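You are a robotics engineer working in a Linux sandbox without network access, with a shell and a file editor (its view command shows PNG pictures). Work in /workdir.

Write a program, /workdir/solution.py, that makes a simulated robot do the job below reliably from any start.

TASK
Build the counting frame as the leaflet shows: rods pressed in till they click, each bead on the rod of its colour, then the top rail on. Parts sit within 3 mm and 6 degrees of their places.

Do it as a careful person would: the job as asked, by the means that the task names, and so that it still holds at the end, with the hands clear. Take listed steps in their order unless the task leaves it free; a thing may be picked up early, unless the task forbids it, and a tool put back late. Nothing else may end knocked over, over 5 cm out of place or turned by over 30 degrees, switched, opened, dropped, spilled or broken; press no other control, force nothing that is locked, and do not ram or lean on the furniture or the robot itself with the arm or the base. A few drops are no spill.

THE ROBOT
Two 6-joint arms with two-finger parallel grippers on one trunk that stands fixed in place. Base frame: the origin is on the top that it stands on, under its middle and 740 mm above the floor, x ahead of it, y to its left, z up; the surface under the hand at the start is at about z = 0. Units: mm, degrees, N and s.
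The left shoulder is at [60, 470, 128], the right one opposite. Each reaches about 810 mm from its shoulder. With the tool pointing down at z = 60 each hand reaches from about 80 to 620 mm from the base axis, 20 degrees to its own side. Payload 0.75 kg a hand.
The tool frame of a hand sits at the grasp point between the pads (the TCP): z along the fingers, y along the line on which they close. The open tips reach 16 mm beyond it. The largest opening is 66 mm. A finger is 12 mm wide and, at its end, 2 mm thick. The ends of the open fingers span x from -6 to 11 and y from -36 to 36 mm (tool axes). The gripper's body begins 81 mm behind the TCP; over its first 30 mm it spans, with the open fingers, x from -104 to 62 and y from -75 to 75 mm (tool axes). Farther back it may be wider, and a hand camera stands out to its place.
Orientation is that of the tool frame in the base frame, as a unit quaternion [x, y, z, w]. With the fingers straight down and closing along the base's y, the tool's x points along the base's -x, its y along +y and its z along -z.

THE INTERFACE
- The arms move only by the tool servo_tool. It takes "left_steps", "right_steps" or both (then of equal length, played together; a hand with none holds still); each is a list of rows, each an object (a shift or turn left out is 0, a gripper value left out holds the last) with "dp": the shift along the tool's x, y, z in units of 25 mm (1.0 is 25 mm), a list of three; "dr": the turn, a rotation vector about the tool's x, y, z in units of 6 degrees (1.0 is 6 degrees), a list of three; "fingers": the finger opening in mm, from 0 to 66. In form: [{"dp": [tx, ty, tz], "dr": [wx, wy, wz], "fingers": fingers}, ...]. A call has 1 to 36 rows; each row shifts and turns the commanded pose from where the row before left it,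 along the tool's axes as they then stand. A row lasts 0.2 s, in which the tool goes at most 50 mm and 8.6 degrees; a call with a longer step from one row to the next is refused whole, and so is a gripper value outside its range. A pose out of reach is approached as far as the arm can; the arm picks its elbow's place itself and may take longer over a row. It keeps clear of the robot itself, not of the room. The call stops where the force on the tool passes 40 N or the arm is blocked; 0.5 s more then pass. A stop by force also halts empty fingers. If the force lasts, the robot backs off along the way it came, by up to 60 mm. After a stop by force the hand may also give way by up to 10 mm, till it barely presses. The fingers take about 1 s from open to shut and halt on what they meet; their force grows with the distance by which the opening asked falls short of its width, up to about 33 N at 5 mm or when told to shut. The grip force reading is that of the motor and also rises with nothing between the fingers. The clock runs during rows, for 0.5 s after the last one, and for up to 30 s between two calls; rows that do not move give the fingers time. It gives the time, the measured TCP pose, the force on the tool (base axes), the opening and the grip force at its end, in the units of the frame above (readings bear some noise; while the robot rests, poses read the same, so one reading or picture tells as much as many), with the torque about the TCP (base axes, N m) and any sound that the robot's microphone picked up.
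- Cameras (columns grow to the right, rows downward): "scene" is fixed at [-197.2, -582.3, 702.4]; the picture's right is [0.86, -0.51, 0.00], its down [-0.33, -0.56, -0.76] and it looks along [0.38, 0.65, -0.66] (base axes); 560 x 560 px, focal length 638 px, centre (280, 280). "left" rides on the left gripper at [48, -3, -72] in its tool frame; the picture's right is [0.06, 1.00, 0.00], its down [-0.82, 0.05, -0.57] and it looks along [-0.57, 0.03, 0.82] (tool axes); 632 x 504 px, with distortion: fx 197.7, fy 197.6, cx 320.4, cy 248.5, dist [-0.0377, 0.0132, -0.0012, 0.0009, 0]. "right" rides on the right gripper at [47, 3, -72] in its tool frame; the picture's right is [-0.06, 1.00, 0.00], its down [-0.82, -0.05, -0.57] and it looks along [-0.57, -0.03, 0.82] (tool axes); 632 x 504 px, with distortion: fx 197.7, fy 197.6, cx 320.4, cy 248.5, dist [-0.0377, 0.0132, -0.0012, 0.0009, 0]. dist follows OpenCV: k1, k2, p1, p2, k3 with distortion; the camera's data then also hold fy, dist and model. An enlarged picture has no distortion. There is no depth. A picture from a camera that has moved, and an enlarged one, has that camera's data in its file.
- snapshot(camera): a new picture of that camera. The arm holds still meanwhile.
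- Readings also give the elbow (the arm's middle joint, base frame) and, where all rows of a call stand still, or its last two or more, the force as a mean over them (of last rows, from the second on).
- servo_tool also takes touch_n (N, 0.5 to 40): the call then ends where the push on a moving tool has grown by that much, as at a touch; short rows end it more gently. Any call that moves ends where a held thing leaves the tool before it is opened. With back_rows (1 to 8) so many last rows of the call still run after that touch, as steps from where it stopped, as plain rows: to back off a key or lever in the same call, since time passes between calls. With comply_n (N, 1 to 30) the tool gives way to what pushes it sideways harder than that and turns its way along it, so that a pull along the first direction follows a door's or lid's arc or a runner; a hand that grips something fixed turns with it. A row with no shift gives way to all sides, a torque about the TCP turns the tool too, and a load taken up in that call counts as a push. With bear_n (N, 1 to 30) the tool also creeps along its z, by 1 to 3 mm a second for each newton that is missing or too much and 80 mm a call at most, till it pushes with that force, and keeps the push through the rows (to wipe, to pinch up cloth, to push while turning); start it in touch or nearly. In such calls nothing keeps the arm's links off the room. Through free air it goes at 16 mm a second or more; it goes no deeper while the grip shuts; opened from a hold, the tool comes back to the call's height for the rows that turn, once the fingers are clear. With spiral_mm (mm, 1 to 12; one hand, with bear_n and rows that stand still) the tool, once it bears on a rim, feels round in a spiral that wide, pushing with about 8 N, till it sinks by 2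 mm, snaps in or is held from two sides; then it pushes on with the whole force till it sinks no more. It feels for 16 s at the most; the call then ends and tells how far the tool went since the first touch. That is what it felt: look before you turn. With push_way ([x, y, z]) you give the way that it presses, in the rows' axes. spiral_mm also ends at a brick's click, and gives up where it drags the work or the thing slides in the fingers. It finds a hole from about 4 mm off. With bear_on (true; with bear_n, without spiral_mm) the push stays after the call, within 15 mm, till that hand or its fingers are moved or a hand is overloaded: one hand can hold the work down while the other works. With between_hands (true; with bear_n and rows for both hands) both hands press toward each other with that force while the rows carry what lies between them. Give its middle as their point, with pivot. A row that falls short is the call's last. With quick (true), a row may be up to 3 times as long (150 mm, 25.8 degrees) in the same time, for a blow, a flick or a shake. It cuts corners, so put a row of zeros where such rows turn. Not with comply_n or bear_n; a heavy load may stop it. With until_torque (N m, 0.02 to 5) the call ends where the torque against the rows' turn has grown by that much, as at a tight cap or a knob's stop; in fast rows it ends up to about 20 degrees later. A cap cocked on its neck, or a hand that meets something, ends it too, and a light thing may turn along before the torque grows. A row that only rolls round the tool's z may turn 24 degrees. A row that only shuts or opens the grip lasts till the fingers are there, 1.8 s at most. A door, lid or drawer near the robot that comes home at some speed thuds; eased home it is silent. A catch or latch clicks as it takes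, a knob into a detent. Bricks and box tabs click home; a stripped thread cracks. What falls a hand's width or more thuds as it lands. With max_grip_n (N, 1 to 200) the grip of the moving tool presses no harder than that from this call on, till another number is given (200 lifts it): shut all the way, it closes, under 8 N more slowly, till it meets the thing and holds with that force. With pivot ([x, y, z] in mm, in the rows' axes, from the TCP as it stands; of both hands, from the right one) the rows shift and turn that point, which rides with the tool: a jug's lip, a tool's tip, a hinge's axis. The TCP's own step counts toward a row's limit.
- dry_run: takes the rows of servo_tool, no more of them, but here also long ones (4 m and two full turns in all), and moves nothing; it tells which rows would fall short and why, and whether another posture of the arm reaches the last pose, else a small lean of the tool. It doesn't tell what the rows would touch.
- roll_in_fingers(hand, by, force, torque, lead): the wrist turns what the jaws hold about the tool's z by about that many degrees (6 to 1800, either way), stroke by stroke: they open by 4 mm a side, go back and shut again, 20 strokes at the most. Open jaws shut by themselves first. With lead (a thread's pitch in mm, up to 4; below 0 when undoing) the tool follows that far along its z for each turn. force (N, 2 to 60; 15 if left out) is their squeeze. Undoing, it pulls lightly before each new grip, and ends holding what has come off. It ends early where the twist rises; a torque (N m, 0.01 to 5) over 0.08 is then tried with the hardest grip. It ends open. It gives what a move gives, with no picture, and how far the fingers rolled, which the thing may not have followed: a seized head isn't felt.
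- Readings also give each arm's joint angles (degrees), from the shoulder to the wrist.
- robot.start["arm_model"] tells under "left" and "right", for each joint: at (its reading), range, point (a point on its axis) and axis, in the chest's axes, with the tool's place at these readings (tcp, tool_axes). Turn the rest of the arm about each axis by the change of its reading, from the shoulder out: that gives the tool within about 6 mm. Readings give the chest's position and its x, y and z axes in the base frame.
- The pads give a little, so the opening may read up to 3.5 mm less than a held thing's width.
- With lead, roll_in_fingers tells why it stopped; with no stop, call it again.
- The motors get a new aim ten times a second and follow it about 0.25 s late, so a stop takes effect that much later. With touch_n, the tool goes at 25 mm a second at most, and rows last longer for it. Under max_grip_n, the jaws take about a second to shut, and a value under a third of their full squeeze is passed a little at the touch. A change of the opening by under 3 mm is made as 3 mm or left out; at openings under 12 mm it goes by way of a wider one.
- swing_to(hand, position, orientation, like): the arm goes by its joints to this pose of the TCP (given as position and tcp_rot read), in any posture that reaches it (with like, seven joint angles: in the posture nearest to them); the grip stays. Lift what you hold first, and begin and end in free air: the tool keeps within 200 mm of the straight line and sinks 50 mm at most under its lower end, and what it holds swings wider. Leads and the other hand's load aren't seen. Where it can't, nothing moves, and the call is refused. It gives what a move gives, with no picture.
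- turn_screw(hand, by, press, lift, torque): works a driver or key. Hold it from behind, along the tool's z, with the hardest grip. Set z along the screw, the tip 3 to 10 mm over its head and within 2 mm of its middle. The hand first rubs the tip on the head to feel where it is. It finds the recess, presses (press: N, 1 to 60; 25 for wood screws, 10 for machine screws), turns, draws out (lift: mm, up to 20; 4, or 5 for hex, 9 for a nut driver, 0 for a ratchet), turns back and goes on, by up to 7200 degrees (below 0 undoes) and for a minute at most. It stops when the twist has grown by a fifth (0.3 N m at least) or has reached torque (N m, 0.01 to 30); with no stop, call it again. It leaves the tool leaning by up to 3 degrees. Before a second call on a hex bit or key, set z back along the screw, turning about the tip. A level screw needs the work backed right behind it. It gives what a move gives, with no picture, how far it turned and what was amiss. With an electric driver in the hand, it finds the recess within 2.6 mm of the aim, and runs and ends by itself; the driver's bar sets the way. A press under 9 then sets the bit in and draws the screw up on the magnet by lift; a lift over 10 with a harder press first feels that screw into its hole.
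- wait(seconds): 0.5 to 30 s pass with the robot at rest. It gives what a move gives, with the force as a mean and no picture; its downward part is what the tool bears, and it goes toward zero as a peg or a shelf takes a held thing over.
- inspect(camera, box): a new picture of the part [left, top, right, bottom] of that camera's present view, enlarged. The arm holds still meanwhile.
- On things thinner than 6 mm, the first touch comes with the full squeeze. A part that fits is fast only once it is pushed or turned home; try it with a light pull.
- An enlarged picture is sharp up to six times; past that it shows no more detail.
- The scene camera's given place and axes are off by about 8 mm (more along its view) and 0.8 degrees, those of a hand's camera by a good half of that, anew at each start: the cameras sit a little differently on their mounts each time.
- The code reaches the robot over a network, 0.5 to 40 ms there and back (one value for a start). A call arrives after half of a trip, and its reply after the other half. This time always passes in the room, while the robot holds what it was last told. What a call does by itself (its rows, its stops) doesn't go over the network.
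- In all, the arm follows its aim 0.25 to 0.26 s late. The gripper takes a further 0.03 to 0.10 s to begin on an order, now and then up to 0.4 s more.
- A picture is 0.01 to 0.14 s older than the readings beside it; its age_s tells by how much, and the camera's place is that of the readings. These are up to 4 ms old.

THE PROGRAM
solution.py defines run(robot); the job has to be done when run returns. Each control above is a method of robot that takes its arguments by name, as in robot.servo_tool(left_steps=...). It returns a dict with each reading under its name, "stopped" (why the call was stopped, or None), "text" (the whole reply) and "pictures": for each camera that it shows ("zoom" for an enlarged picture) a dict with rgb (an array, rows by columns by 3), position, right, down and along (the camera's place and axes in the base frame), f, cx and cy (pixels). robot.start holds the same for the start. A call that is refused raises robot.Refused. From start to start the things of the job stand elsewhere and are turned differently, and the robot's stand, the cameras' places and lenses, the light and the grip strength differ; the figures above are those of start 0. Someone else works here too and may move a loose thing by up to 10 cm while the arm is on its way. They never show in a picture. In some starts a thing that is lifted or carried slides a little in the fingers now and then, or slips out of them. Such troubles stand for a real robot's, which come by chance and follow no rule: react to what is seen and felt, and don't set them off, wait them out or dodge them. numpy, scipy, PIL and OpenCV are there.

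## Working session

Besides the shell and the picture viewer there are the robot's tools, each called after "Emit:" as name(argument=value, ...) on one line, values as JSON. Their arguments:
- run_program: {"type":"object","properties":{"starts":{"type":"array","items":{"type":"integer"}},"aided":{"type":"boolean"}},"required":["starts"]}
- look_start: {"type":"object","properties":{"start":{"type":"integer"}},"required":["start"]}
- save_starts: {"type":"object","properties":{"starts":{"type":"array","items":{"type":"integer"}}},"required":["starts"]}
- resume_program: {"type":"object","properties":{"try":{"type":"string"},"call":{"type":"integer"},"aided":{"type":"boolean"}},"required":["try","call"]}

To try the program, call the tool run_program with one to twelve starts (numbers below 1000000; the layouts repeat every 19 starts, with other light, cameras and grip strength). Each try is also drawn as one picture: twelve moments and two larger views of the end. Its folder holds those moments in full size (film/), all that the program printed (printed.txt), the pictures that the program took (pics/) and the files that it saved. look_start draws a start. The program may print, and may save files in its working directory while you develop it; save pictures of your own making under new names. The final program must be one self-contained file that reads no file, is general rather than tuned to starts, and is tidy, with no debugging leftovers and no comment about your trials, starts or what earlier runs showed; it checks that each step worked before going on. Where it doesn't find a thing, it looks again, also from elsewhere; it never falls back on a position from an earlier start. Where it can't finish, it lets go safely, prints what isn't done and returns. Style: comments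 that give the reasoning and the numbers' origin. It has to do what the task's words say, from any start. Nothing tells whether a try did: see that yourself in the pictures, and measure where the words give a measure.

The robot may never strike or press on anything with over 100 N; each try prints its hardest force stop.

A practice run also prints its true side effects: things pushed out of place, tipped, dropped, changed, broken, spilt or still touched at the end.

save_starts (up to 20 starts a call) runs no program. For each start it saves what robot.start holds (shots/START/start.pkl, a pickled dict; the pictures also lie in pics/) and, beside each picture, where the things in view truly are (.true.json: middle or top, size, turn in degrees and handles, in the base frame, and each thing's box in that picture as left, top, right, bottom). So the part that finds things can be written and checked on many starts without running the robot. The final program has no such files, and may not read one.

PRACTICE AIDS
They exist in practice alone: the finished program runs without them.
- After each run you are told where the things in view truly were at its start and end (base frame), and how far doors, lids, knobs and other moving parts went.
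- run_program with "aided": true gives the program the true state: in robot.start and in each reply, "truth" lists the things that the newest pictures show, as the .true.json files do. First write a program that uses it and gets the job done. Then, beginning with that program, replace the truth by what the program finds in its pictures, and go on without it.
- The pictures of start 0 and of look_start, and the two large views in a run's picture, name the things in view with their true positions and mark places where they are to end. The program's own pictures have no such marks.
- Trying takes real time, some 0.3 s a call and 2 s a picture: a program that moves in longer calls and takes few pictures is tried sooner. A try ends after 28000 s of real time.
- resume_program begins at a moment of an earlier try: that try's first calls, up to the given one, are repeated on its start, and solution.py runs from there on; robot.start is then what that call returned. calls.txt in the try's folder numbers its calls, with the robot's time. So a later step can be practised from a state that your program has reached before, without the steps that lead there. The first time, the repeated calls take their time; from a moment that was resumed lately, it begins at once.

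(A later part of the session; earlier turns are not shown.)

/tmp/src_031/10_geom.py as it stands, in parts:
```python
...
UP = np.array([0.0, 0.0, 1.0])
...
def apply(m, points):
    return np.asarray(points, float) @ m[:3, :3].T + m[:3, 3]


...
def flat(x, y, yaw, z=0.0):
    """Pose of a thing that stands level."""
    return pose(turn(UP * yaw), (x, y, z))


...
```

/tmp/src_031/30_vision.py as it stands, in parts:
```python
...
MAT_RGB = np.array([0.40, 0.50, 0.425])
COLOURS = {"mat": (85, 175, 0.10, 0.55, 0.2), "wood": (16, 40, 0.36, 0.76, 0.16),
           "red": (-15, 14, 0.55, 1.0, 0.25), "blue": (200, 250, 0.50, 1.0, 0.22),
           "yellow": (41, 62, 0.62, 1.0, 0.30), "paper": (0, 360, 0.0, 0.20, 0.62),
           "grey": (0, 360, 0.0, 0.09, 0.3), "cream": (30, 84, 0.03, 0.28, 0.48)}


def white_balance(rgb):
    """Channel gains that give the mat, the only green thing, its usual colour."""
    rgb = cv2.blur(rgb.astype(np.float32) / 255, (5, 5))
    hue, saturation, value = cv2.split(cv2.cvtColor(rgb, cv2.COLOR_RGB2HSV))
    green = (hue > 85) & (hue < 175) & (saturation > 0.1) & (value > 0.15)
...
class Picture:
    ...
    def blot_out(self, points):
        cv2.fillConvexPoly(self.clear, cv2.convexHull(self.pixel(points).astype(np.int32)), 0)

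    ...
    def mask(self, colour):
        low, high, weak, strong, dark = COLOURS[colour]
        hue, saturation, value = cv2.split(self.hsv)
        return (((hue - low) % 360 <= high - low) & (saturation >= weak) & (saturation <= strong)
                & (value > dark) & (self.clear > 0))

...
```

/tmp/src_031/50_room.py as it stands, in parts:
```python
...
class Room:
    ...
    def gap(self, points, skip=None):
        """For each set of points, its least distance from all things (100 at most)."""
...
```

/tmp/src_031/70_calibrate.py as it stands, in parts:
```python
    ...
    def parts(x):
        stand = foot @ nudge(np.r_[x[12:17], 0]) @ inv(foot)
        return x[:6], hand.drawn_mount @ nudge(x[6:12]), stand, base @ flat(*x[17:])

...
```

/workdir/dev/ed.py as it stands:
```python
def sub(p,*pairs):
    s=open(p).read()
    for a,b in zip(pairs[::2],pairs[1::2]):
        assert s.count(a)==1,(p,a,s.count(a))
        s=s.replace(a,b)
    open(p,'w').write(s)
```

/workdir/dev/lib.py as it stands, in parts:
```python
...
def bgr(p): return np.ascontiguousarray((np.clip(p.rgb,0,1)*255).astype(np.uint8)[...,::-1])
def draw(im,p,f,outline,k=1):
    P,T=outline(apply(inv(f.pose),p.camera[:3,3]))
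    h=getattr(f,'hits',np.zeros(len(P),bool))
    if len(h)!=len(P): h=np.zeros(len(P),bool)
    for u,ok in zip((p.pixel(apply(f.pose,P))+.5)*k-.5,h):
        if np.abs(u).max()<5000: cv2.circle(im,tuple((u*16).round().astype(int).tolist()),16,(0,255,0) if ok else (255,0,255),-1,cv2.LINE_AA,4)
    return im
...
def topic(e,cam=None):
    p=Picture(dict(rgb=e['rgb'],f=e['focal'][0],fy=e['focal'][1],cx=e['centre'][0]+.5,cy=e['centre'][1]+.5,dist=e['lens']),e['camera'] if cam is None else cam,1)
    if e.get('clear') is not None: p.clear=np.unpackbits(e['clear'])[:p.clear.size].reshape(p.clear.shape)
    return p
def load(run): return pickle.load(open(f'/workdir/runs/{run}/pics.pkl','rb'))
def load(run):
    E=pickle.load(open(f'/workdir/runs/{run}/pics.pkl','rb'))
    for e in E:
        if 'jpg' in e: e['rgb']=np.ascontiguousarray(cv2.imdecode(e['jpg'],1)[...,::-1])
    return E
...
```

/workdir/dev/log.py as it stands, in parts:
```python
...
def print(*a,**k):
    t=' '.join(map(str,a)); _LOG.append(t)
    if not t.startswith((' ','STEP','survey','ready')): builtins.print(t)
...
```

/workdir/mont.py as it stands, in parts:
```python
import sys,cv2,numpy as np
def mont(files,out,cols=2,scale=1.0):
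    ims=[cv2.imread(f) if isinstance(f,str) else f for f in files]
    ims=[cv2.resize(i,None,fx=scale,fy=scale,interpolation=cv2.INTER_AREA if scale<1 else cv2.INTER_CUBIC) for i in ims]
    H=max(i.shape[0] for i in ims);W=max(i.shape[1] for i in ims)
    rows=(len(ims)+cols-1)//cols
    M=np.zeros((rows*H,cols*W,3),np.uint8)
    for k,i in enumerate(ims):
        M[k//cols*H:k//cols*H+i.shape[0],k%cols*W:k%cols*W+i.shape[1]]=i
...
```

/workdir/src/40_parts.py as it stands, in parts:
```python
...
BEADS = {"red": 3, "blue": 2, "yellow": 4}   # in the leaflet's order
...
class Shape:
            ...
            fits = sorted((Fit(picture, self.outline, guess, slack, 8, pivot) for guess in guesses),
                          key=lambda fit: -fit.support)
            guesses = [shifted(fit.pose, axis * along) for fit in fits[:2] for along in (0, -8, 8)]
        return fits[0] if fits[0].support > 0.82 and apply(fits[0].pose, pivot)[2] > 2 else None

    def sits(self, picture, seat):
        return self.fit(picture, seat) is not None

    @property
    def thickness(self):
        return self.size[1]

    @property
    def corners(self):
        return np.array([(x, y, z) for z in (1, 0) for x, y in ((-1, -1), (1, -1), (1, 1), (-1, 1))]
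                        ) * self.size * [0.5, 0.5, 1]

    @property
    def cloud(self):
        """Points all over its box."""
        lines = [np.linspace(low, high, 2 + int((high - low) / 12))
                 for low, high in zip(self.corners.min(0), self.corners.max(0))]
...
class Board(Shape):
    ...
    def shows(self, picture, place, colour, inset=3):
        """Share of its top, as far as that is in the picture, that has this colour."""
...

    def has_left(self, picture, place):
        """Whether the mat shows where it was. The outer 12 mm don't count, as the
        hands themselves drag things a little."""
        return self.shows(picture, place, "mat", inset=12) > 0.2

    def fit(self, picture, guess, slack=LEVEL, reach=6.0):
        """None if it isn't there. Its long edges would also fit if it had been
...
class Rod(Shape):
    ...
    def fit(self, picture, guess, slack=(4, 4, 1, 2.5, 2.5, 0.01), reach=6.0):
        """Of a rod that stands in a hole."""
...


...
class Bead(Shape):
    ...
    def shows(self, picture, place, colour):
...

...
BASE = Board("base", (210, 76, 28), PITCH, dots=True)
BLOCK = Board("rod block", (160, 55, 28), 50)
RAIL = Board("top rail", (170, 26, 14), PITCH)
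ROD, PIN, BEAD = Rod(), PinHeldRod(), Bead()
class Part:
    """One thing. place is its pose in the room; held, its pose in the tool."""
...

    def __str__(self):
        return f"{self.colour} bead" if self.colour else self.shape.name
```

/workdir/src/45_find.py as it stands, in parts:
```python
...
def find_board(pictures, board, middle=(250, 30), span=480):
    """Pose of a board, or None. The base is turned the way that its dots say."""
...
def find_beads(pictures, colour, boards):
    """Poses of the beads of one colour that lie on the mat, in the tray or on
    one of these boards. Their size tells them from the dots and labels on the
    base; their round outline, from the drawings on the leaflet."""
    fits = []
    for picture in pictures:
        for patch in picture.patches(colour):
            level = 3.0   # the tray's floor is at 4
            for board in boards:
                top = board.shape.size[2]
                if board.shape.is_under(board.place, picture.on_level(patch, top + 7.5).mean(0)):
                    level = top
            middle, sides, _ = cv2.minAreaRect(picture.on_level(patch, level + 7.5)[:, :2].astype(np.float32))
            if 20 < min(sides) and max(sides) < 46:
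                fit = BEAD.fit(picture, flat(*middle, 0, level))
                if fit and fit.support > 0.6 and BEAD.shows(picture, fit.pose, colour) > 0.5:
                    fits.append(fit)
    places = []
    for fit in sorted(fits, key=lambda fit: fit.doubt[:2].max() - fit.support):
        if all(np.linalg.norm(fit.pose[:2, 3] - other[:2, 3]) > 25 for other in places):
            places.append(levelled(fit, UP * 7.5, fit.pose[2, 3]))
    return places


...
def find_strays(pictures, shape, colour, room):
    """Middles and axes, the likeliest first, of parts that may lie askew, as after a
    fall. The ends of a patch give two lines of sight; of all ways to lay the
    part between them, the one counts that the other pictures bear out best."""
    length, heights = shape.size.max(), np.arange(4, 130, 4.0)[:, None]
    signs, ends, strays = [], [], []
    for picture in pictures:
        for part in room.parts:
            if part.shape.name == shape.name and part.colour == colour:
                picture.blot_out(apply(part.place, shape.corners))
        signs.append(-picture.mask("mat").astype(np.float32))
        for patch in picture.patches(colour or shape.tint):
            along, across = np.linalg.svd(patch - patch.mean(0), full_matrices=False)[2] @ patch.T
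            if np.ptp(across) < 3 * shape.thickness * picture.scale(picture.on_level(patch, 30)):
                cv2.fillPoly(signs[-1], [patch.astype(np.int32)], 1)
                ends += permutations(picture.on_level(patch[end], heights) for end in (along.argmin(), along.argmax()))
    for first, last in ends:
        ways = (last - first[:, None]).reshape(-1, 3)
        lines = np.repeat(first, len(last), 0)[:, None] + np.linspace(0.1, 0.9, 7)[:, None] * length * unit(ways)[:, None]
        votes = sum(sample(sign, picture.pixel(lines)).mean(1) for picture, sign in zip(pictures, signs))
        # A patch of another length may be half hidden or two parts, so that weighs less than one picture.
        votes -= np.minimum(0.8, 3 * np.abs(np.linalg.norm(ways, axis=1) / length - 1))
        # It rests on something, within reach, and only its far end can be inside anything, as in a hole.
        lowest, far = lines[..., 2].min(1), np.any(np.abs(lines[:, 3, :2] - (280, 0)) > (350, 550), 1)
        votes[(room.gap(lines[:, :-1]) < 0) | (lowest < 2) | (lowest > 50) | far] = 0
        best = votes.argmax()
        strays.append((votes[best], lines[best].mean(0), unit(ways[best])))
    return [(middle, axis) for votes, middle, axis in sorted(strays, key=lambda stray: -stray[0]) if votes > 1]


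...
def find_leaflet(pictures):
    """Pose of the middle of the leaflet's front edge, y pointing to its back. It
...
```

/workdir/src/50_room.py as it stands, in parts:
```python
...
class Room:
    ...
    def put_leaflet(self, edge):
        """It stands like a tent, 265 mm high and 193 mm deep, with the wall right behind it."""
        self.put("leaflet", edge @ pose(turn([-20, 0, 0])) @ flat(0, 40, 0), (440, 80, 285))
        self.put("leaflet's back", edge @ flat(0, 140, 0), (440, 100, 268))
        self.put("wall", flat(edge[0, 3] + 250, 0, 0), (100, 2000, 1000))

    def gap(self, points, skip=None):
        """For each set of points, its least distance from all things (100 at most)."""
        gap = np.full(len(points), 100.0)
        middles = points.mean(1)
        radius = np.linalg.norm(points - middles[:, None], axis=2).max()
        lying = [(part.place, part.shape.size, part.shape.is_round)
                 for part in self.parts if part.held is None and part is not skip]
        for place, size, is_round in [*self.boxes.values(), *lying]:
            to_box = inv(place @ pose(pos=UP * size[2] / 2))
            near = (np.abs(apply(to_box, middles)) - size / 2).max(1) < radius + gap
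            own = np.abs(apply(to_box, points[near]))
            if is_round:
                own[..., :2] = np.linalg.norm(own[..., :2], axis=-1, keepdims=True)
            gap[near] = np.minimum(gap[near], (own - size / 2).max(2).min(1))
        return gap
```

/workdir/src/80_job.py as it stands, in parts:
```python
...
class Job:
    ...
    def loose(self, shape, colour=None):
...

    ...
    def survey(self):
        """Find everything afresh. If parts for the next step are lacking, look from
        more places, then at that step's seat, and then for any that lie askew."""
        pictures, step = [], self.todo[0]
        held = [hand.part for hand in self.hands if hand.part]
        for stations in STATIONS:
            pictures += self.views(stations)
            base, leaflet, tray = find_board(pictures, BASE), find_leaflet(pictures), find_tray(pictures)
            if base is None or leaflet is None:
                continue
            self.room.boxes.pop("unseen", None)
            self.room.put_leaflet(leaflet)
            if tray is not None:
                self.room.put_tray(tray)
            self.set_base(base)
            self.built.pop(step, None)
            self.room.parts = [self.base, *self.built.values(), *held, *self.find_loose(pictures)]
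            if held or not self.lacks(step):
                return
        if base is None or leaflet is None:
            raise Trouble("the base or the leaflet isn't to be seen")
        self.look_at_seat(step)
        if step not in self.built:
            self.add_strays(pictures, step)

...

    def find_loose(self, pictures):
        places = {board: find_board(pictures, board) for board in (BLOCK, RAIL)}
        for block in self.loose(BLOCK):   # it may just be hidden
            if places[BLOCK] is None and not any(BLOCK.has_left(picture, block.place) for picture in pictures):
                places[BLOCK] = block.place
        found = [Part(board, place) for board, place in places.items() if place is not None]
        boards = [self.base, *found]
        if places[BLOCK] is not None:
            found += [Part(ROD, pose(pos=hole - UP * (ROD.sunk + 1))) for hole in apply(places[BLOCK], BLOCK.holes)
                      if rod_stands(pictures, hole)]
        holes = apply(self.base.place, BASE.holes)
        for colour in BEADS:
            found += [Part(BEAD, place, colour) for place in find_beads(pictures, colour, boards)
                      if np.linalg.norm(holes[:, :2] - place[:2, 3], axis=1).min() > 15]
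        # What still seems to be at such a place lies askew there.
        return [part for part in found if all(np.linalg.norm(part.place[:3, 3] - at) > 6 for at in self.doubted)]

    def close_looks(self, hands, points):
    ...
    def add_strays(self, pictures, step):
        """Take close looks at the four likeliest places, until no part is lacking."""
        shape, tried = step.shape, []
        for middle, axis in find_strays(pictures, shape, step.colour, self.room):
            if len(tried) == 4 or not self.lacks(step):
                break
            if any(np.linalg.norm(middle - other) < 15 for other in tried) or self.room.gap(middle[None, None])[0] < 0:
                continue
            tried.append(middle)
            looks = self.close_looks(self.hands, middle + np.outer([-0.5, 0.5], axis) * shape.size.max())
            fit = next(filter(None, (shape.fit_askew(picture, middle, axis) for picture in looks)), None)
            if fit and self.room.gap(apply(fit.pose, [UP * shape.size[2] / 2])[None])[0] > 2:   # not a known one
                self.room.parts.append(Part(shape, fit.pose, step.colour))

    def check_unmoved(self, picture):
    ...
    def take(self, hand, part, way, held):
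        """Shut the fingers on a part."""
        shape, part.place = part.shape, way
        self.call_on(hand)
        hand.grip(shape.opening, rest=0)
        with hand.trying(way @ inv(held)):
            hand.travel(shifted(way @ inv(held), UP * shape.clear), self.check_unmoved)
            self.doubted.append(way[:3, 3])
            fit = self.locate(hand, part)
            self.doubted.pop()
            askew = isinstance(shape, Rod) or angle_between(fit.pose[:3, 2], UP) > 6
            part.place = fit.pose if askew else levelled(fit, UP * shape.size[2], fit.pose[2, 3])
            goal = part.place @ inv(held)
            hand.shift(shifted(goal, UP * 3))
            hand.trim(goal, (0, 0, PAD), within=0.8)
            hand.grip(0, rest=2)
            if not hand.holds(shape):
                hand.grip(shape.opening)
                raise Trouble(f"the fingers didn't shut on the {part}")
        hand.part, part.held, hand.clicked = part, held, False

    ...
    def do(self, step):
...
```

View /workdir/v/a.png

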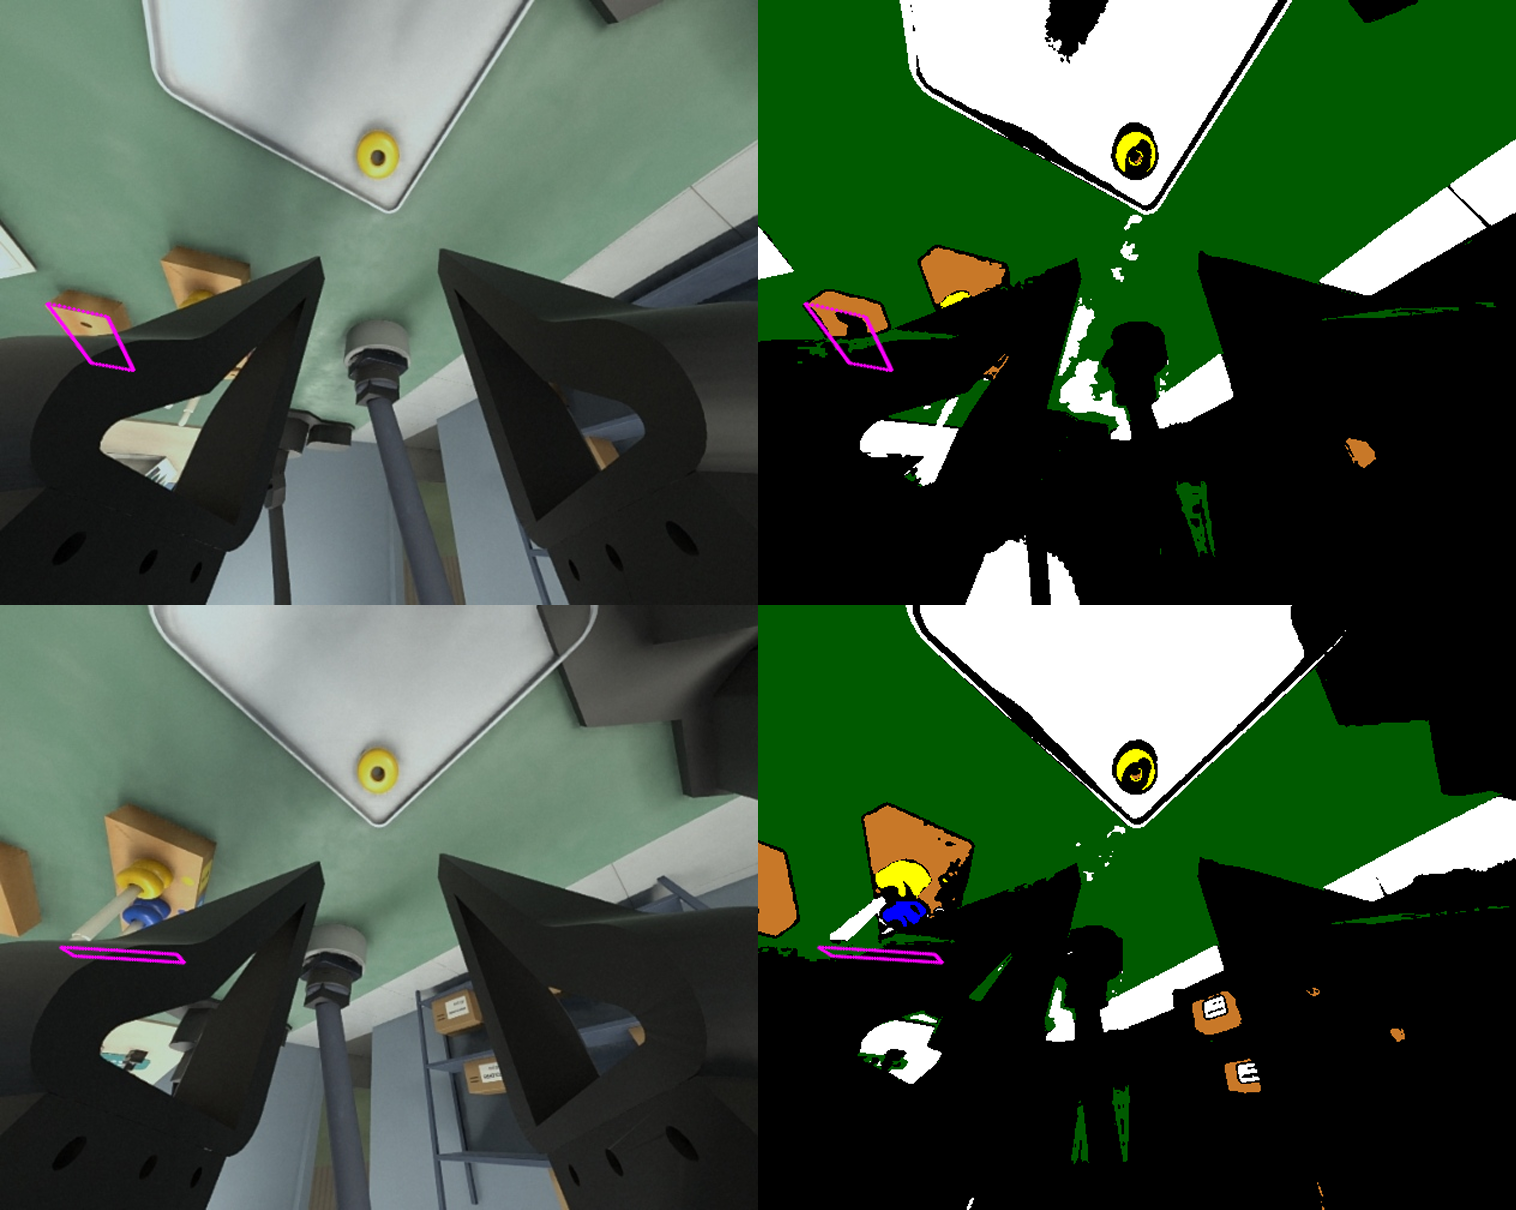

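```bash
cd /workdir; export PYTHONPATH=dev:$PYTHONPATH; sed -n 39,107p runs/033_start90/log.txt | grep -v "locate base\|STEP" | cut -c1-190; python - <<'E'
from lib import *
P=load('033_start90')
for i in(86,93):
    p=topic(P[i]); m=p.mask('mat'); v=p.hsv[...,2]
    print(np.percentile(v[280:310,:200][m[280:310,:200]],[10,50,90,99]),np.percentile(v[:200][m[:200]],[1,10,50,90]))
import glob
for r in sorted(glob.glob('runs/033*')):
    P=load(r[5:]); vs=[]
    for e in P:
        if e['tag'] in('take','aim') and e['lens'].any():
            p=topic(e); m=p.mask('mat'); v=p.hsv[...,2]
            if m[:200].sum()>1000: vs.append(np.percentile(v[:200][m[:200]],[5,50]))
    print(r,np.min(vs,0),np.median(vs,0))
E
```

```text
  pick red bead right lean 30 at [ 178.69 -236.81    3.75] [  48.  -10.  153.   49.   29. -101.]
   [43] locate red bead: sup 1.00 d [ 1.27 -1.5   1.46] [-0.38 -0.99  0.  ]
   trim True [ 0.68  0.21 -0.29] [-0.41  0.14  1.2 ]
   [45] grip: sup 0.78 d [-0.51  0.17  0.04] [-0.5   0.22 -0.  ] tip [-0.54  0.11  0.04] w 32.3 g 32.8
   trim True [ 0.34 -0.05 -0.36] [-0.18 -0.2  -0.06]
   lower -0.8 click False F [-0.1  0.4  3.1] lat/z/Fz/est: 0.2/24/6/3 2.0/17/2/3 1.6/12/4/1 0.6/9/5/2 0.8/6/7/3 1.7/-1/3/1 tilt [-0.34 -0.59  0.15]
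  pick red bead right lean 30 at [ 116.11 -293.32    4.03] [  53.   -3.  145.   23.   59. -145.]
   [49] locate red bead: sup 0.93 d [-1.88 -4.28  0.23] [-0.19 -0.39  0.  ]
   trim True [ 0.89  0.02 -0.14] [-0.39  0.12  0.25]
   [51] grip: sup 0.76 d [ 0.69  0.05 -0.52] [0.01 2.98 0.  ] tip [ 0.3   0.05 -0.51] w 31.9 g 32.9
   trim True [ 0.06 -0.16  1.17] [-0.22 -0.13  0.08]
   lower -2.9 click False F [-1.5 -2.6  2.6] lat/z/Fz/est: 0.8/25/4/3 0.6/19/4/2 0.6/14/3/1 0.7/12/6/2 0.8/7/4/2 0.8/6/8/4 1.2/-3/3/1 tilt [-0.5  -0.38  0.76]
  pick red bead right lean 30 at [ 229.13 -357.71    3.78] [  26.    5.  134.    9.   67. -162.]
   [55] locate red bead: sup 0.94 d [-2.59  1.17  0.96] [-0.1  -0.44  0.  ]
   trim True [ 0.75 -0.39 -0.23] [-0.05  0.07 -0.18]
   [57] grip: sup 0.70 d [-0.58  0.26  0.24] [-0.47  1.47 -0.  ] tip [-0.77  0.2   0.25] w 32.8 g 33.2
   trim True [-0.07 -0.35  0.11] [-0.27 -0.01  0.25]
   lower -5.2 click False F [-2.5 -9.4  0.4] lat/z/Fz/est: 0.9/24/6/2 0.9/21/5/3 1.0/13/1/2 1.0/9/5/1 0.9/7/7/3 1.5/2/4/2 1.0/-5/0/0 tilt [-0.64 -1.04  0.56]
  pick blue bead right lean 0 at [ 242.2  -242.5     3.59] [ 56.   1. 132.  -4.  44.  11.]
   [61] locate blue bead: sup 1.00 d [0.48 1.28 0.34] [-0.1  0.1 -0. ]
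   trim True [0.2  0.38 0.06] [-0.37  0.32 -0.16]
   [63] grip: sup 0.93 d [ 0.27  0.04 -1.78] [-0.15  0.64  0.  ] tip [ 0.19  0.02 -1.78] w 31.9 g 33.1
   trim True [0.06 0.21 0.74] [-0.19  0.03  0.05]
   lower -1.8 click False F [1.2 1.5 4.8] lat/z/Fz/est: 0.7/24/3/1 1.4/20/2/2 0.6/17/6/3 1.0/12/6/4 1.1/5/0/1 0.1/3/5/3 0.3/-2/5/2 tilt [ 0.11 -0.28  0.19]
  pick blue bead right lean 30 at [ 112.93 -345.48    3.19] [  63.   -2.  144.    5.   65. -168.]
   [67] locate blue bead: sup 0.94 d [-0.02  1.25  1.01] [ 0.28 -0.83  0.  ]
   trim True [ 0.56 -0.3  -0.14] [-0.91  0.03 -0.11]
   [69] grip: sup 0.71 d [-0.43  0.27 -1.18] [-0.13  1.73 -0.  ] tip [-0.65  0.25 -1.17] w 31.9 g 33.5
   trim True [ 0.23 -0.36 -0.14] [-0.75  0.02  0.36]
   lower 7.6 click False F [ 2.5  6.  18.2] lat/z/Fz/est: 0.5/22/3/1 1.5/21/5/3 1.0/16/3/1 0.8/11/0/-0 0.7/7/0/-1 0.7/8/7/2 1.0/8/9/5 0.7/8/12/8 0.3/8/16/11 0.1/8/18/14 tilt [ 0.23 -0.57  1.
   [71] grip: sup 0.71 d [-0.47  0.01  0.19] [ 0.01 -0.01  0.  ] tip [-0.47  0.01  0.19] w 31.9 g 32.7
   trim True [ 0.2  -0.25  0.5 ] [-0.3  -0.24  0.37]
   lower -2.2 click False F [0.6 2.3 1.6] lat/z/Fz/est: 1.4/23/3/1 1.4/21/4/2 1.1/16/4/1 1.0/13/5/1 0.4/10/2/1 1.0/8/8/3 0.7/8/9/6 0.5/8/10/9 2.9/-2/2/4 tilt [-0.9  -1.19  1.61]
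  pick yellow bead right lean 0 at [ 178.7  -293.25    2.04] [ 63. -11. 147.  -4.  42.  33.]
   [75] locate yellow bead: sup 1.00 d [ 2.56 -4.71  2.42] [ 0.12  0.13 -0.  ]
   trim True [-0.24 -0.02  0.27] [-0.9   0.19 -0.26]
   [77] grip: sup 0.89 d [1.47 0.17 0.43] [ 0.02 -1.87 -0.  ] tip [1.71 0.17 0.44] w 32.6 g 32.6
   trim True [ 0.17 -0.79  0.32] [-0.73 -0.12  0.1 ]
   lower -1.1 click False F [ -4.2 -10.9  -2.3] lat/z/Fz/est: 1.2/24/2/2 0.9/21/0/1 0.2/20/4/3 0.3/14/-1/-1 0.2/14/4/2 0.2/10/-1/0 0.3/8/0/1 0.6/3/-3/-2 0.6/2/2/0 0.4/-1/-2/-0 tilt [-0.85 -0
  pick yellow bead right lean 0 at [ 235.84 -303.36    3.58] [ 49.  -7. 142.  -4.  43.  49.]
   [81] locate yellow bead: sup 1.00 d [ 4.63 -1.21  0.96] [0.14 0.22 0.  ]
   trim True [-0.6  -0.33 -0.34] [-0.52  0.15 -0.2 ]
   [83] grip: sup 0.90 d [1.2  0.16 0.13] [ 0.13 -0.82 -0.  ] tip [1.3  0.18 0.13] w 32.6 g 33.5
   trim True [-0.32 -0.11  1.05] [-0.44  0.17  0.07]
   lower -3.2 click False F [-3.6 -9.2 -2.1] lat/z/Fz/est: 0.5/26/6/3 0.2/22/5/1 0.3/17/-3/-1 0.1/17/4/1 0.5/14/2/1 0.1/11/1/1 0.3/7/-1/-1 0.4/6/2/2 0.4/2/-1/-0 0.5/1/4/2 0.3/-3/-2/-0 tilt [
  pick yellow bead right lean 10 at [ 124.38 -237.04    4.25] [ 74. -10. 146.   8.  36. -55.]
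[0.21 0.26 0.33 0.47] [0.41 0.48 0.56 0.59]
[0.22 0.26 0.35 0.58] [0.3  0.45 0.55 0.58]
runs/033_start76 [0.33 0.46] [0.4  0.52]
runs/033_start77 [0.33 0.43] [0.38 0.49]
runs/033_start78 [0.33 0.42] [0.37 0.48]
runs/033_start80 [0.31 0.43] [0.41 0.49]
runs/033_start82 [0.33 0.44] [0.4  0.52]
runs/033_start83 [0.3  0.44] [0.36 0.5 ]
runs/033_start85 [0.35 0.45] [0.4  0.51]
runs/033_start86 [0.3 0.4] [0.4  0.49]
runs/033_start87 [0.23 0.41] [0.34 0.5 ]
runs/033_start88 [0.3  0.43] [0.36 0.5 ]
runs/033_start90 [0.34 0.46] [0.42 0.53]
runs/033_start92 [0.26 0.45] [0.34 0.47]
```

```bash
cd /workdir; export PYTHONPATH=dev:$PYTHONPATH; cat > dev/t46.py <<'E'
from lib import *
from multiprocessing import Pool
def job(r):
    P=load(r); ps=[topic(e) for e in P if e['tag']=='survey'][:6]
    boards=[Part(b,pl) for b in(BASE,BLOCK,RAIL) if (pl:=find_board(ps,b)) is not None]
    out=[r]
    for c,sats in(('yellow',(0.62,0.52,0.45)),('red',(0.55,0.45)),('blue',(0.5,0.42))):
        old=COLOURS[c]
        for s in sats:
            COLOURS[c]=old[:2]+(s,)+old[3:]
            L=[f[:2,3] for p in ps for f in find_beads([p],c,boards)]
            G=[]
            for x in L:
                for g in G:
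                    if np.linalg.norm(g[0]-x)<20: g.append(x);break
                else: G.append([x])
            out.append(c[0]+str(s)+':'+''.join(sorted(str(len(g)) for g in G)))
        COLOURS[c]=old
    return ' '.join(out)
if __name__=='__main__':
    for o in Pool(2).imap(job,[r.split('/')[-1] for r in sorted(glob.glob('/workdir/runs/033*')+glob.glob('/workdir/runs/023*'))]): print(o,flush=True)
E
OMP_NUM_THREADS=1 timeout 560 python dev/t46.py
```

```text
023_start35 y0.62:1223 y0.52:1223 y0.45:1223 r0.55:223 r0.45:223 b0.5:24 b0.42:24
023_start40 y0.62:2335 y0.52:2335 y0.45:1112335 r0.55:335 r0.45:335 b0.5:45 b0.42:45
023_start43 y0.62:3333 y0.52:3333 y0.45:13333 r0.55:344 r0.45:344 b0.5:34 b0.42:34
023_start46 y0.62:1233 y0.52:1233 y0.45:1223 r0.55:333 r0.45:333 b0.5:34 b0.42:34
023_start49 y0.62:2234 y0.52:2234 y0.45:112234 r0.55:224 r0.45:224 b0.5:24 b0.42:24
023_start50 y0.62:1333 y0.52:2333 y0.45:112333 r0.55:233 r0.45:233 b0.5:34 b0.42:34
023_start51 y0.62:2223 y0.52:2223 y0.45:112223 r0.55:333 r0.45:333 b0.5:33 b0.42:33
023_start53 y0.62:3335 y0.52:3335 y0.45:13335 r0.55:455 r0.45:455 b0.5:45 b0.42:45
023_start55 y0.62:2233 y0.52:2233 y0.45:1112233 r0.55:334 r0.45:334 b0.5:24 b0.42:34
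023_start58 y0.62:2334 y0.52:2334 y0.45:112334 r0.55:334 r0.45:334 b0.5:45 b0.42:45
023_start61 y0.62:2333 y0.52:2333 y0.45:2333 r0.55:233 r0.45:233 b0.5:33 b0.42:33
023_start64 y0.62:2334 y0.52:3344 y0.45:13344 r0.55:334 r0.45:334 b0.5:33 b0.42:33
033_start76 y0.62:2334 y0.52:3334 y0.45:13334 r0.55:344 r0.45:444 b0.5:34 b0.42:34
033_start77 y0.62:3334 y0.52:3334 y0.45:3334 r0.55:344 r0.45:344 b0.5:45 b0.42:45
033_start78 y0.62:2346 y0.52:2346 y0.45:1112346 r0.55:336 r0.45:336 b0.5:46 b0.42:46
033_start80 y0.62:2233 y0.52:2233 y0.45:2223 r0.55:234 r0.45:334 b0.5:33 b0.42:33
033_start82 y0.62:3344 y0.52:3344 y0.45:13334 r0.55:334 r0.45:334 b0.5:34 b0.42:34
033_start83 y0.62:2334 y0.52:3334 y0.45:13344 r0.55:334 r0.45:334 b0.5:33 b0.42:33
033_start85 y0.62:1233 y0.52:1233 y0.45:111223 r0.55:233 r0.45:233 b0.5:33 b0.42:33
033_start86 y0.62:3344 y0.52:3344 y0.45:3344 r0.55:334 r0.45:334 b0.5:134 b0.42:34
033_start87 y0.62:1224 y0.52:1224 y0.45:11224 r0.55:224 r0.45:224 b0.5:123 b0.42:23
033_start88 y0.62:1334 y0.52:2334 y0.45:112334 r0.55:233 r0.45:233 b0.5:24 b0.42:24
033_start90 y0.62:1233 y0.52:2333 y0.45:12233 r0.55:133 r0.45:333 b0.5:24 b0.42:24
033_start92 y0.62:1112 y0.52:2233 y0.45:2233 r0.55:223 r0.45:223 b0.5:24 b0.42:24
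```

```bash
cd /workdir; export PYTHONPATH=dev:$PYTHONPATH; for r in 86 87; do grep -m1 "^survey" runs/033_start$r/log.txt | grep -o "('blue bead', [^)]*)" ; done; python - <<'E'
from lib import *
ims=[]
for r in('033_start86','033_start87'):
    P=load(r); ps=[topic(e) for e in P if e['tag']=='survey'][:6]
    boards=[Part(b,pl) for b in(BASE,BLOCK,RAIL) if (pl:=find_board(ps,b)) is not None]
    print(find_leaflet(ps)[:2,3])
    for p in ps:
        for f in find_beads([p],'blue',boards):
            if f[1,3]>-80: 
                print(f[:3,3])
                class F: pose=f
                ims.append(draw(bgr(p),p,F,BEAD.outline))
mont(ims,'/workdir/v/a.png',2,1.2)
E
```

```text
('blue bead', [185.0, -220.0, 4.0])
('blue bead', [331.0, -142.0, 3.0])
('blue bead', [95.0, -268.0, 4.0])
('blue bead', [137.0, -109.0, 4.0])
[440.26 112.49]
[907.27  54.97   3.97]
[368.03  36.84]
```

View /workdir/v/a.png

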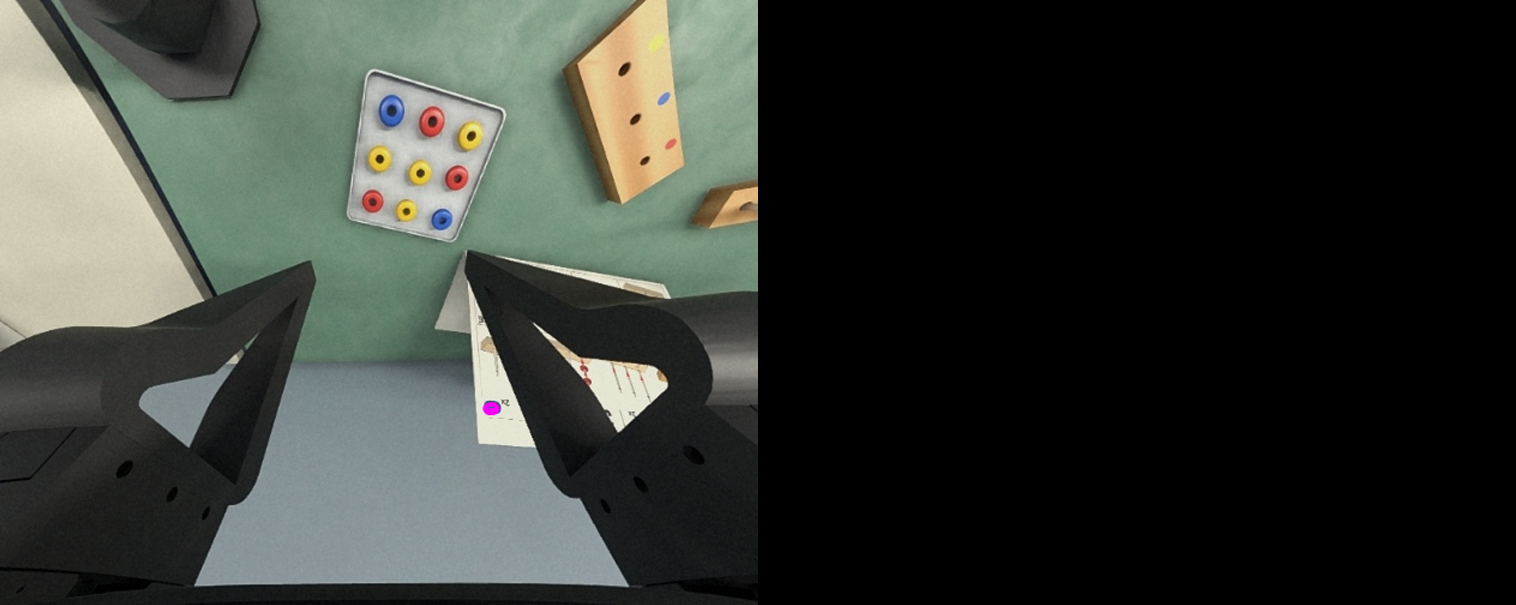

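```bash
cd /workdir; export PYTHONPATH=dev:$PYTHONPATH; python - <<'E'
from ed import sub
sub('src/30_vision.py',
'''COLOURS = {"mat": (85, 175, 0.10, 0.55, 0.2), "wood": (16, 40, 0.36, 0.76, 0.16),
           "red": (-15, 14, 0.55, 1.0, 0.25), "blue": (200, 250, 0.50, 1.0, 0.22),
           "yellow": (41, 62, 0.62, 1.0, 0.30), "paper": (0, 360, 0.0, 0.20, 0.62),
           "grey": (0, 360, 0.0, 0.09, 0.3), "cream": (30, 84, 0.03, 0.28, 0.48)}
''','''COLOURS = {"mat": (85, 175, 0.10, 0.55, 0.2),
           "lit mat": (85, 175, 0.10, 0.55, 0.35),   # brighter than its mirror image on the fingers
           "wood": (16, 40, 0.36, 0.76, 0.16),
           "red": (-15, 14, 0.48, 1.0, 0.25),
           "blue": (200, 250, 0.46, 1.0, 0.22),
           "yellow": (41, 62, 0.53, 1.0, 0.30),
           "cream": (30, 84, 0.03, 0.28, 0.48),      # the rods
           "grey": (0, 360, 0.0, 0.09, 0.3),         # the tray
           "paper": (0, 360, 0.0, 0.20, 0.62)}
''')
sub('src/40_parts.py','''self.shows(picture, place, "mat", inset=12)''','''self.shows(picture, place, "lit mat", inset=12)''',
'''    def __str__(self):
        return f"{self.colour} bead"''','''    @property
    def middle(self):
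        return apply(self.place, UP * self.shape.size[2] / 2)

    def __str__(self):
        return f"{self.colour} bead"''')
sub('src/45_find.py','''    one of these boards. Their size tells them from the dots and labels on the
    base; their round outline, from the drawings on the leaflet."""''',
'''    one of these boards. Their size and round outline tell them from the dots
    and labels on the base."""''',
'''lines[..., 2].min(1), np.any(np.abs(lines[:, 3, :2] - (280, 0)) > (350, 550), 1)''','''lines[..., 2].min(1), np.abs(lines[:, 3, 1]) > 550''')
sub('src/50_room.py','''flat(edge[0, 3] + 250, 0, 0), (100, 2000, 1000))''','''flat(edge[0, 3] + 1200, 0, 0), (2000, 2000, 1000))''',
'''            gap[near] = np.minimum(gap[near], (own - size / 2).max(2).min(1))
        return gap
''','''            gap[near] = np.minimum(gap[near], (own - size / 2).max(2).min(1))
        return gap

    def gap_at(self, point):
        return self.gap(point[None, None])[0]
''')
sub('src/80_job.py',
'''            self.room.parts = [self.base, *self.built.values(), *held, *self.find_loose(pictures)]
''','''            blocks, self.room.parts = self.loose(BLOCK), [self.base, *self.built.values(), *held]
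            self.add_loose(pictures, blocks)
''',
'''    def find_loose(self, pictures):
        places = {board: find_board(pictures, board) for board in (BLOCK, RAIL)}
        for block in self.loose(BLOCK):   # it may just be hidden
''','''    def add_loose(self, pictures, known_blocks):
        """Add the things that lie or stand as they usually do."""
        for picture, part in product(pictures, self.built.values()):
            picture.blot_out(apply(part.place, part.shape.corners))
        places = {board: find_board(pictures, board) for board in (BLOCK, RAIL)}
        for block in known_blocks:   # it may just be hidden
''',
'''        holes = apply(self.base.place, BASE.holes)
        for colour in BEADS:
            found += [Part(BEAD, place, colour) for place in find_beads(pictures, colour, boards)
                      if np.linalg.norm(holes[:, :2] - place[:2, 3], axis=1).min() > 15]
        # What still seems to be at such a place lies askew there.
        return [part for part in found if all(np.linalg.norm(part.place[:3, 3] - at) > 6 for at in self.doubted)]
''','''        beads = [Part(BEAD, place, colour) for colour in BEADS for place in find_beads(pictures, colour, boards)]
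        found += [bead for bead in beads if self.room.gap_at(bead.middle) > 2]   # neither on a rod nor on the leaflet
        # What still seems to be at a doubted place lies askew there.
        self.room.parts += [part for part in found if all(np.linalg.norm(part.middle - at) > 6 for at in self.doubted)]
''',
'''self.doubted.append(way[:3, 3])''','''self.doubted.append(part.middle)''',
''' or self.room.gap(middle[None, None])[0] < 0:''',''' or self.room.gap_at(middle) < 0:''',
'''            if fit and self.room.gap(apply(fit.pose, [UP * shape.size[2] / 2])[None])[0] > 2:   # not a known one
                self.room.parts.append(Part(shape, fit.pose, step.colour))
''','''            if fit and self.room.gap_at((part := Part(shape, fit.pose, step.colour)).middle) > 2:   # not a known one
                self.room.parts.append(part)
''')
E
cat > dev/check.py <<'E'
E
rm dev/check.py; dev/mkinj.sh "{0,1,2,12}" 12; sed -n 1,5p runs/033_start76/printed.txt
```

```text
The counting frame is built.
```

Emit:
run_program(starts=[5,8,13,20])

```text
start 5: the program ran to its end; ended at 1008 s after 896 calls; force stops 0; side effects: none; picture: runs/034_start5/film.png
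truly, at the start (base frame, mm): counting frame base middle [244.0, 7.0, 14.0], turned -163.0 degrees; top rail middle [316.0, 139.0, 7.0], turned -162.0 degrees; bead middle [206.0, -164.0, 12.0], turned -124.0 degrees; bead middle [172.0, -209.0, 12.0], turned -124.0 degrees; bead middle [142.0, -255.0, 12.0], turned -124.0 degrees; bead middle [252.0, -192.0, 12.0], turned -124.0 degrees; bead middle [225.0, -241.0, 12.0], turned -124.0 degrees; bead middle [187.0, -290.0, 12.0], turned -124.0 degrees; bead middle [304.0, -227.0, 12.0], turned -124.0 degrees; bead middle [270.0, -277.0, 12.0], turned -124.0 degrees; bead middle [238.0, -322.0, 12.0], turned -124.0 degrees; rod middle [391.0, 347.0, 69.0], turned -120.0 degrees; rod middle [366.0, 304.0, 69.0], turned -120.0 degrees; rod middle [341.0, 261.0, 69.0], turned -120.0 degrees; bead tray middle [221.0, -242.0, 6.0], turned -124.0 degrees; leaflet middle [617.0, 59.0, 133.0], turned -88.0 degrees
truly, at the end (base frame, mm): counting frame base middle [244.0, 7.0, 14.0], turned -164.0 degrees; top rail middle [316.0, 139.0, 7.0], turned -162.0 degrees; bead middle [206.0, -164.0, 12.0], turned -124.0 degrees; bead middle [172.0, -209.0, 12.0], turned -124.0 degrees; bead middle [142.0, -255.0, 12.0], turned -124.0 degrees; bead middle [252.0, -192.0, 12.0], turned -124.0 degrees; bead middle [225.0, -241.0, 12.0], turned -124.0 degrees; bead middle [187.0, -290.0, 12.0], turned -124.0 degrees; bead middle [304.0, -227.0, 12.0], turned -124.0 degrees; bead middle [270.0, -277.0, 12.0], turned -124.0 degrees; bead middle [238.0, -322.0, 12.0], turned -124.0 degrees; rod middle [333.0, 140.0, 19.0], turned 17.0 degrees; rod middle [244.0, 7.0, 70.0], turned -160.0 degrees; rod middle [304.0, 24.0, 70.0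], turned -49.0 degrees; rod block middle [364.0, 306.0, 14.0], turned -119.0 degrees; bead tray middle [221.0, -242.0, 6.0], turned -124.0 degrees
DROP rod [316.  31. 153.]
Looking again: the rod slipped out of the fingers.
DROP rod [378. 173. 161.]
Looking again: the rod slipped out of the fingers.
Looking again: the rod isn't where it was.
Looking again: the rod isn't where it was.
Looking again: the rod isn't where it was.
Looking again: the rod isn't where it was.
Looking again: the rod isn't where it was.
Not done: rod at the yellow dot, red bead at the red dot, red bead at the red dot, red bead at the red dot, blue bead at the blue dot, blue bead at the blue dot, yellow bead at the yellow dot, yellow bead at the yellow dot, yellow bead at the yellow dot, yellow bead at the yellow dot, top rail.

start 8: the program ran to its end; ended at 1153 s after 1079 calls; force stops 0; side effects: none; picture: runs/034_start8/film.png
truly, at the start (base frame, mm): counting frame base middle [274.0, 33.0, 14.0], turned -33.0 degrees; top rail middle [106.0, 235.0, 7.0], turned -150.0 degrees; bead middle [94.0, -225.0, 12.0], turned -79.0 degrees; bead middle [102.0, -281.0, 12.0], turned -79.0 degrees; bead middle [114.0, -335.0, 12.0], turned -79.0 degrees; bead middle [146.0, -212.0, 12.0], turned -79.0 degrees; bead middle [163.0, -266.0, 12.0], turned -79.0 degrees; bead middle [170.0, -327.0, 12.0], turned -79.0 degrees; bead middle [209.0, -200.0, 12.0], turned -79.0 degrees; bead middle [220.0, -260.0, 12.0], turned -79.0 degrees; bead middle [228.0, -314.0, 12.0], turned -79.0 degrees; rod middle [351.0, 332.0, 69.0], turned -109.0 degrees; rod middle [335.0, 285.0, 69.0], turned -109.0 degrees; rod middle [319.0, 238.0, 69.0], turned -109.0 degrees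; leaflet middle [534.0, -5.0, 133.0], turned -83.0 degrees; rod block middle [335.0, 285.0, 14.0], turned -109.0 degrees
truly, at the end (base frame, mm): counting frame base middle [278.0, 35.0, 14.0], turned -31.0 degrees; top rail middle [278.0, 35.0, 123.0], turned -31.0 degrees; bead middle [330.0, 3.0, 81.0], turned -80.0 degrees; bead middle [225.0, 67.0, 66.0], turned -35.0 degrees; bead middle [279.0, 36.0, 51.0], turned 132.0 degrees; bead middle [225.0, 68.0, 36.0], turned -122.0 degrees; bead middle [331.0, 3.0, 36.0], turned -6.0 degrees; bead middle [330.0, 3.0, 66.0], turned 40.0 degrees; bead middle [277.0, 35.0, 36.0], turned -8.0 degrees; bead middle [332.0, 3.0, 51.0], turned 24.0 degrees; bead middle [225.0, 67.0, 51.0], turned -140.0 degrees; rod middle [278.0, 35.0, 70.0], turned -138.0 degrees; rod middle [225.0, 68.0, 70.0], turned -79.0 degrees; rod middle [331.0, 3.0, 70.0], turned 165.0 degrees; rod block middle [332.0, 287.0, 14.0], turned -109.0 degrees; bead tray middle [160.0, -269.0, 6.0], turned -79.0 degrees
DROP rod [319. 238. 122.]
Looking again: the rod slipped out of the fingers.
DROP rod [352. 331. 151.]
Looking again: the rod slipped out of the fingers.
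DROP rod [283.  41. 159.]
Looking again: the rod slipped out of the fingers.
DROP top rail [115. 219. 157.]
Looking again: the top rail slipped out of the fingers.
The counting frame is built.

start 13: the program ran to its end; ended at 1094 s after 1095 calls; force stops 0; side effects: none; picture: runs/034_start13/film.png
truly, at the start (base frame, mm): counting frame base middle [335.0, 45.0, 14.0], turned 167.0 degrees; top rail middle [227.0, 288.0, 7.0], turned 132.0 degrees; bead middle [153.0, -239.0, 12.0], turned -63.0 degrees; bead middle [176.0, -290.0, 12.0], turned -63.0 degrees; bead middle [202.0, -339.0, 12.0], turned -63.0 degrees; bead middle [199.0, -212.0, 12.0], turned -63.0 degrees; bead middle [230.0, -259.0, 12.0], turned -63.0 degrees; bead middle [254.0, -316.0, 12.0], turned -63.0 degrees; bead middle [255.0, -183.0, 12.0], turned -63.0 degrees; bead middle [283.0, -237.0, 12.0], turned -63.0 degrees; bead middle [306.0, -287.0, 12.0], turned -63.0 degrees; rod middle [412.0, 335.0, 69.0], turned -73.0 degrees; rod middle [426.0, 287.0, 69.0], turned -73.0 degrees; rod middle [441.0, 239.0, 69.0], turned -73.0 degrees; leaflet middle [619.0, -71.0, 133.0], turned -87.0 degrees; rod block middle [426.0, 287.0, 14.0], turned -73.0 degrees
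truly, at the end (base frame, mm): counting frame base middle [336.0, 48.0, 14.0], turned 167.0 degrees; top rail middle [336.0, 47.0, 123.0], turned 167.0 degrees; bead middle [276.0, 61.0, 81.0], turned -45.0 degrees; bead middle [396.0, 34.0, 36.0], turned 178.0 degrees; bead middle [336.0, 48.0, 36.0], turned 126.0 degrees; bead middle [396.0, 34.0, 51.0], turned 119.0 degrees; bead middle [275.0, 61.0, 51.0], turned -103.0 degrees; bead middle [275.0, 61.0, 66.0], turned 75.0 degrees; bead middle [336.0, 47.0, 51.0], turned -166.0 degrees; bead middle [275.0, 62.0, 36.0], turned -62.0 degrees; bead middle [397.0, 33.0, 66.0], turned -30.0 degrees; rod middle [336.0, 48.0, 70.0], turned -88.0 degrees; rod middle [275.0, 61.0, 70.0], turned -139.0 degrees; rod middle [396.0, 34.0, 70.0], turned 155.0 degrees; rod block middle [425.0, 288.0, 14.0], turned -73.0 degrees; bead tray middle [228.0, -263.0, 6.0], turned -63.0 degrees
DROP rod [423. 310. 159.]
Looking again: the rod slipped out of the fingers.
DROP rod [424. 289. 164.]
Looking again: the rod slipped out of the fingers.
DROP rod [229. 149. 150.]
Looking again: the rod slipped out of the fingers.
DROP top rail [224. 290. 126.]
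Looking again: the top rail slipped out of the fingers.
The counting frame is built.

start 20: the program ran to its end; ended at 1640 s after 1498 calls; force stops 0; side effects: none; picture: runs/034_start20/film.png
truly, at the start (base frame, mm): counting frame base middle [257.0, 55.0, 14.0], turned 99.0 degrees; top rail middle [238.0, 320.0, 7.0], turned 40.0 degrees; bead middle [250.0, -138.0, 12.0], turned -94.0 degrees; bead middle [243.0, -193.0, 12.0], turned -94.0 degrees; bead middle [240.0, -249.0, 12.0], turned -94.0 degrees; bead middle [304.0, -139.0, 12.0], turned -94.0 degrees; bead middle [305.0, -195.0, 12.0], turned -94.0 degrees; bead middle [297.0, -256.0, 12.0], turned -94.0 degrees; bead middle [367.0, -143.0, 12.0], turned -94.0 degrees; bead middle [362.0, -204.0, 12.0], turned -94.0 degrees; bead middle [356.0, -259.0, 12.0], turned -94.0 degrees; rod middle [386.0, 223.0, 69.0], turned -103.0 degrees; rod middle [375.0, 175.0, 69.0], turned -103.0 degrees; rod middle [363.0, 126.0, 69.0], turned -103.0 degrees; rod block middle [375.0, 175.0, 14.0], turned -103.0 degrees; bead tray middle [302.0, -197.0, 6.0], turned -94.0 degrees
truly, at the end (base frame, mm): counting frame base middle [258.0, 55.0, 14.0], turned 99.0 degrees; top rail middle [259.0, 54.0, 123.0], turned -81.0 degrees; bead middle [248.0, 115.0, 36.0], turned -110.0 degrees; bead middle [268.0, -7.0, 51.0], turned -37.0 degrees; bead middle [258.0, 54.0, 51.0], turned -67.0 degrees; bead middle [268.0, -7.0, 36.0], turned -87.0 degrees; bead middle [248.0, 116.0, 51.0], turned -27.0 degrees; bead middle [248.0, 116.0, 66.0], turned -21.0 degrees; bead middle [258.0, 54.0, 36.0], turned -65.0 degrees; bead middle [248.0, 116.0, 81.0], turned -11.0 degrees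; bead middle [268.0, -6.0, 66.0], turned -69.0 degrees; rod middle [258.0, 55.0, 70.0], turned -120.0 degrees; rod middle [268.0, -7.0, 70.0], turned -78.0 degrees; rod middle [248.0, 116.0, 70.0], turned 67.0 degrees; bead tray middle [302.0, -197.0, 6.0], turned -94.0 degrees; rod block middle [374.0, 175.0, 14.0], turned -103.0 degrees
DROP rod [254.  24. 131.]
Looking again: the rod slipped out of the fingers.
Looking again: the rod isn't where it was.
DROP rod [392. 219. 124.]
Looking again: the rod slipped out of the fingers.
Looking again: the rod isn't where it was.
DROP rod [282.  81. 171.]
Looking again: the rod slipped out of the fingers.
Looking again: the yellow bead isn't where it was.
DROP top rail [243. 316. 102.]
Looking again: the top rail slipped out of the fingers.
The counting frame is built.
```

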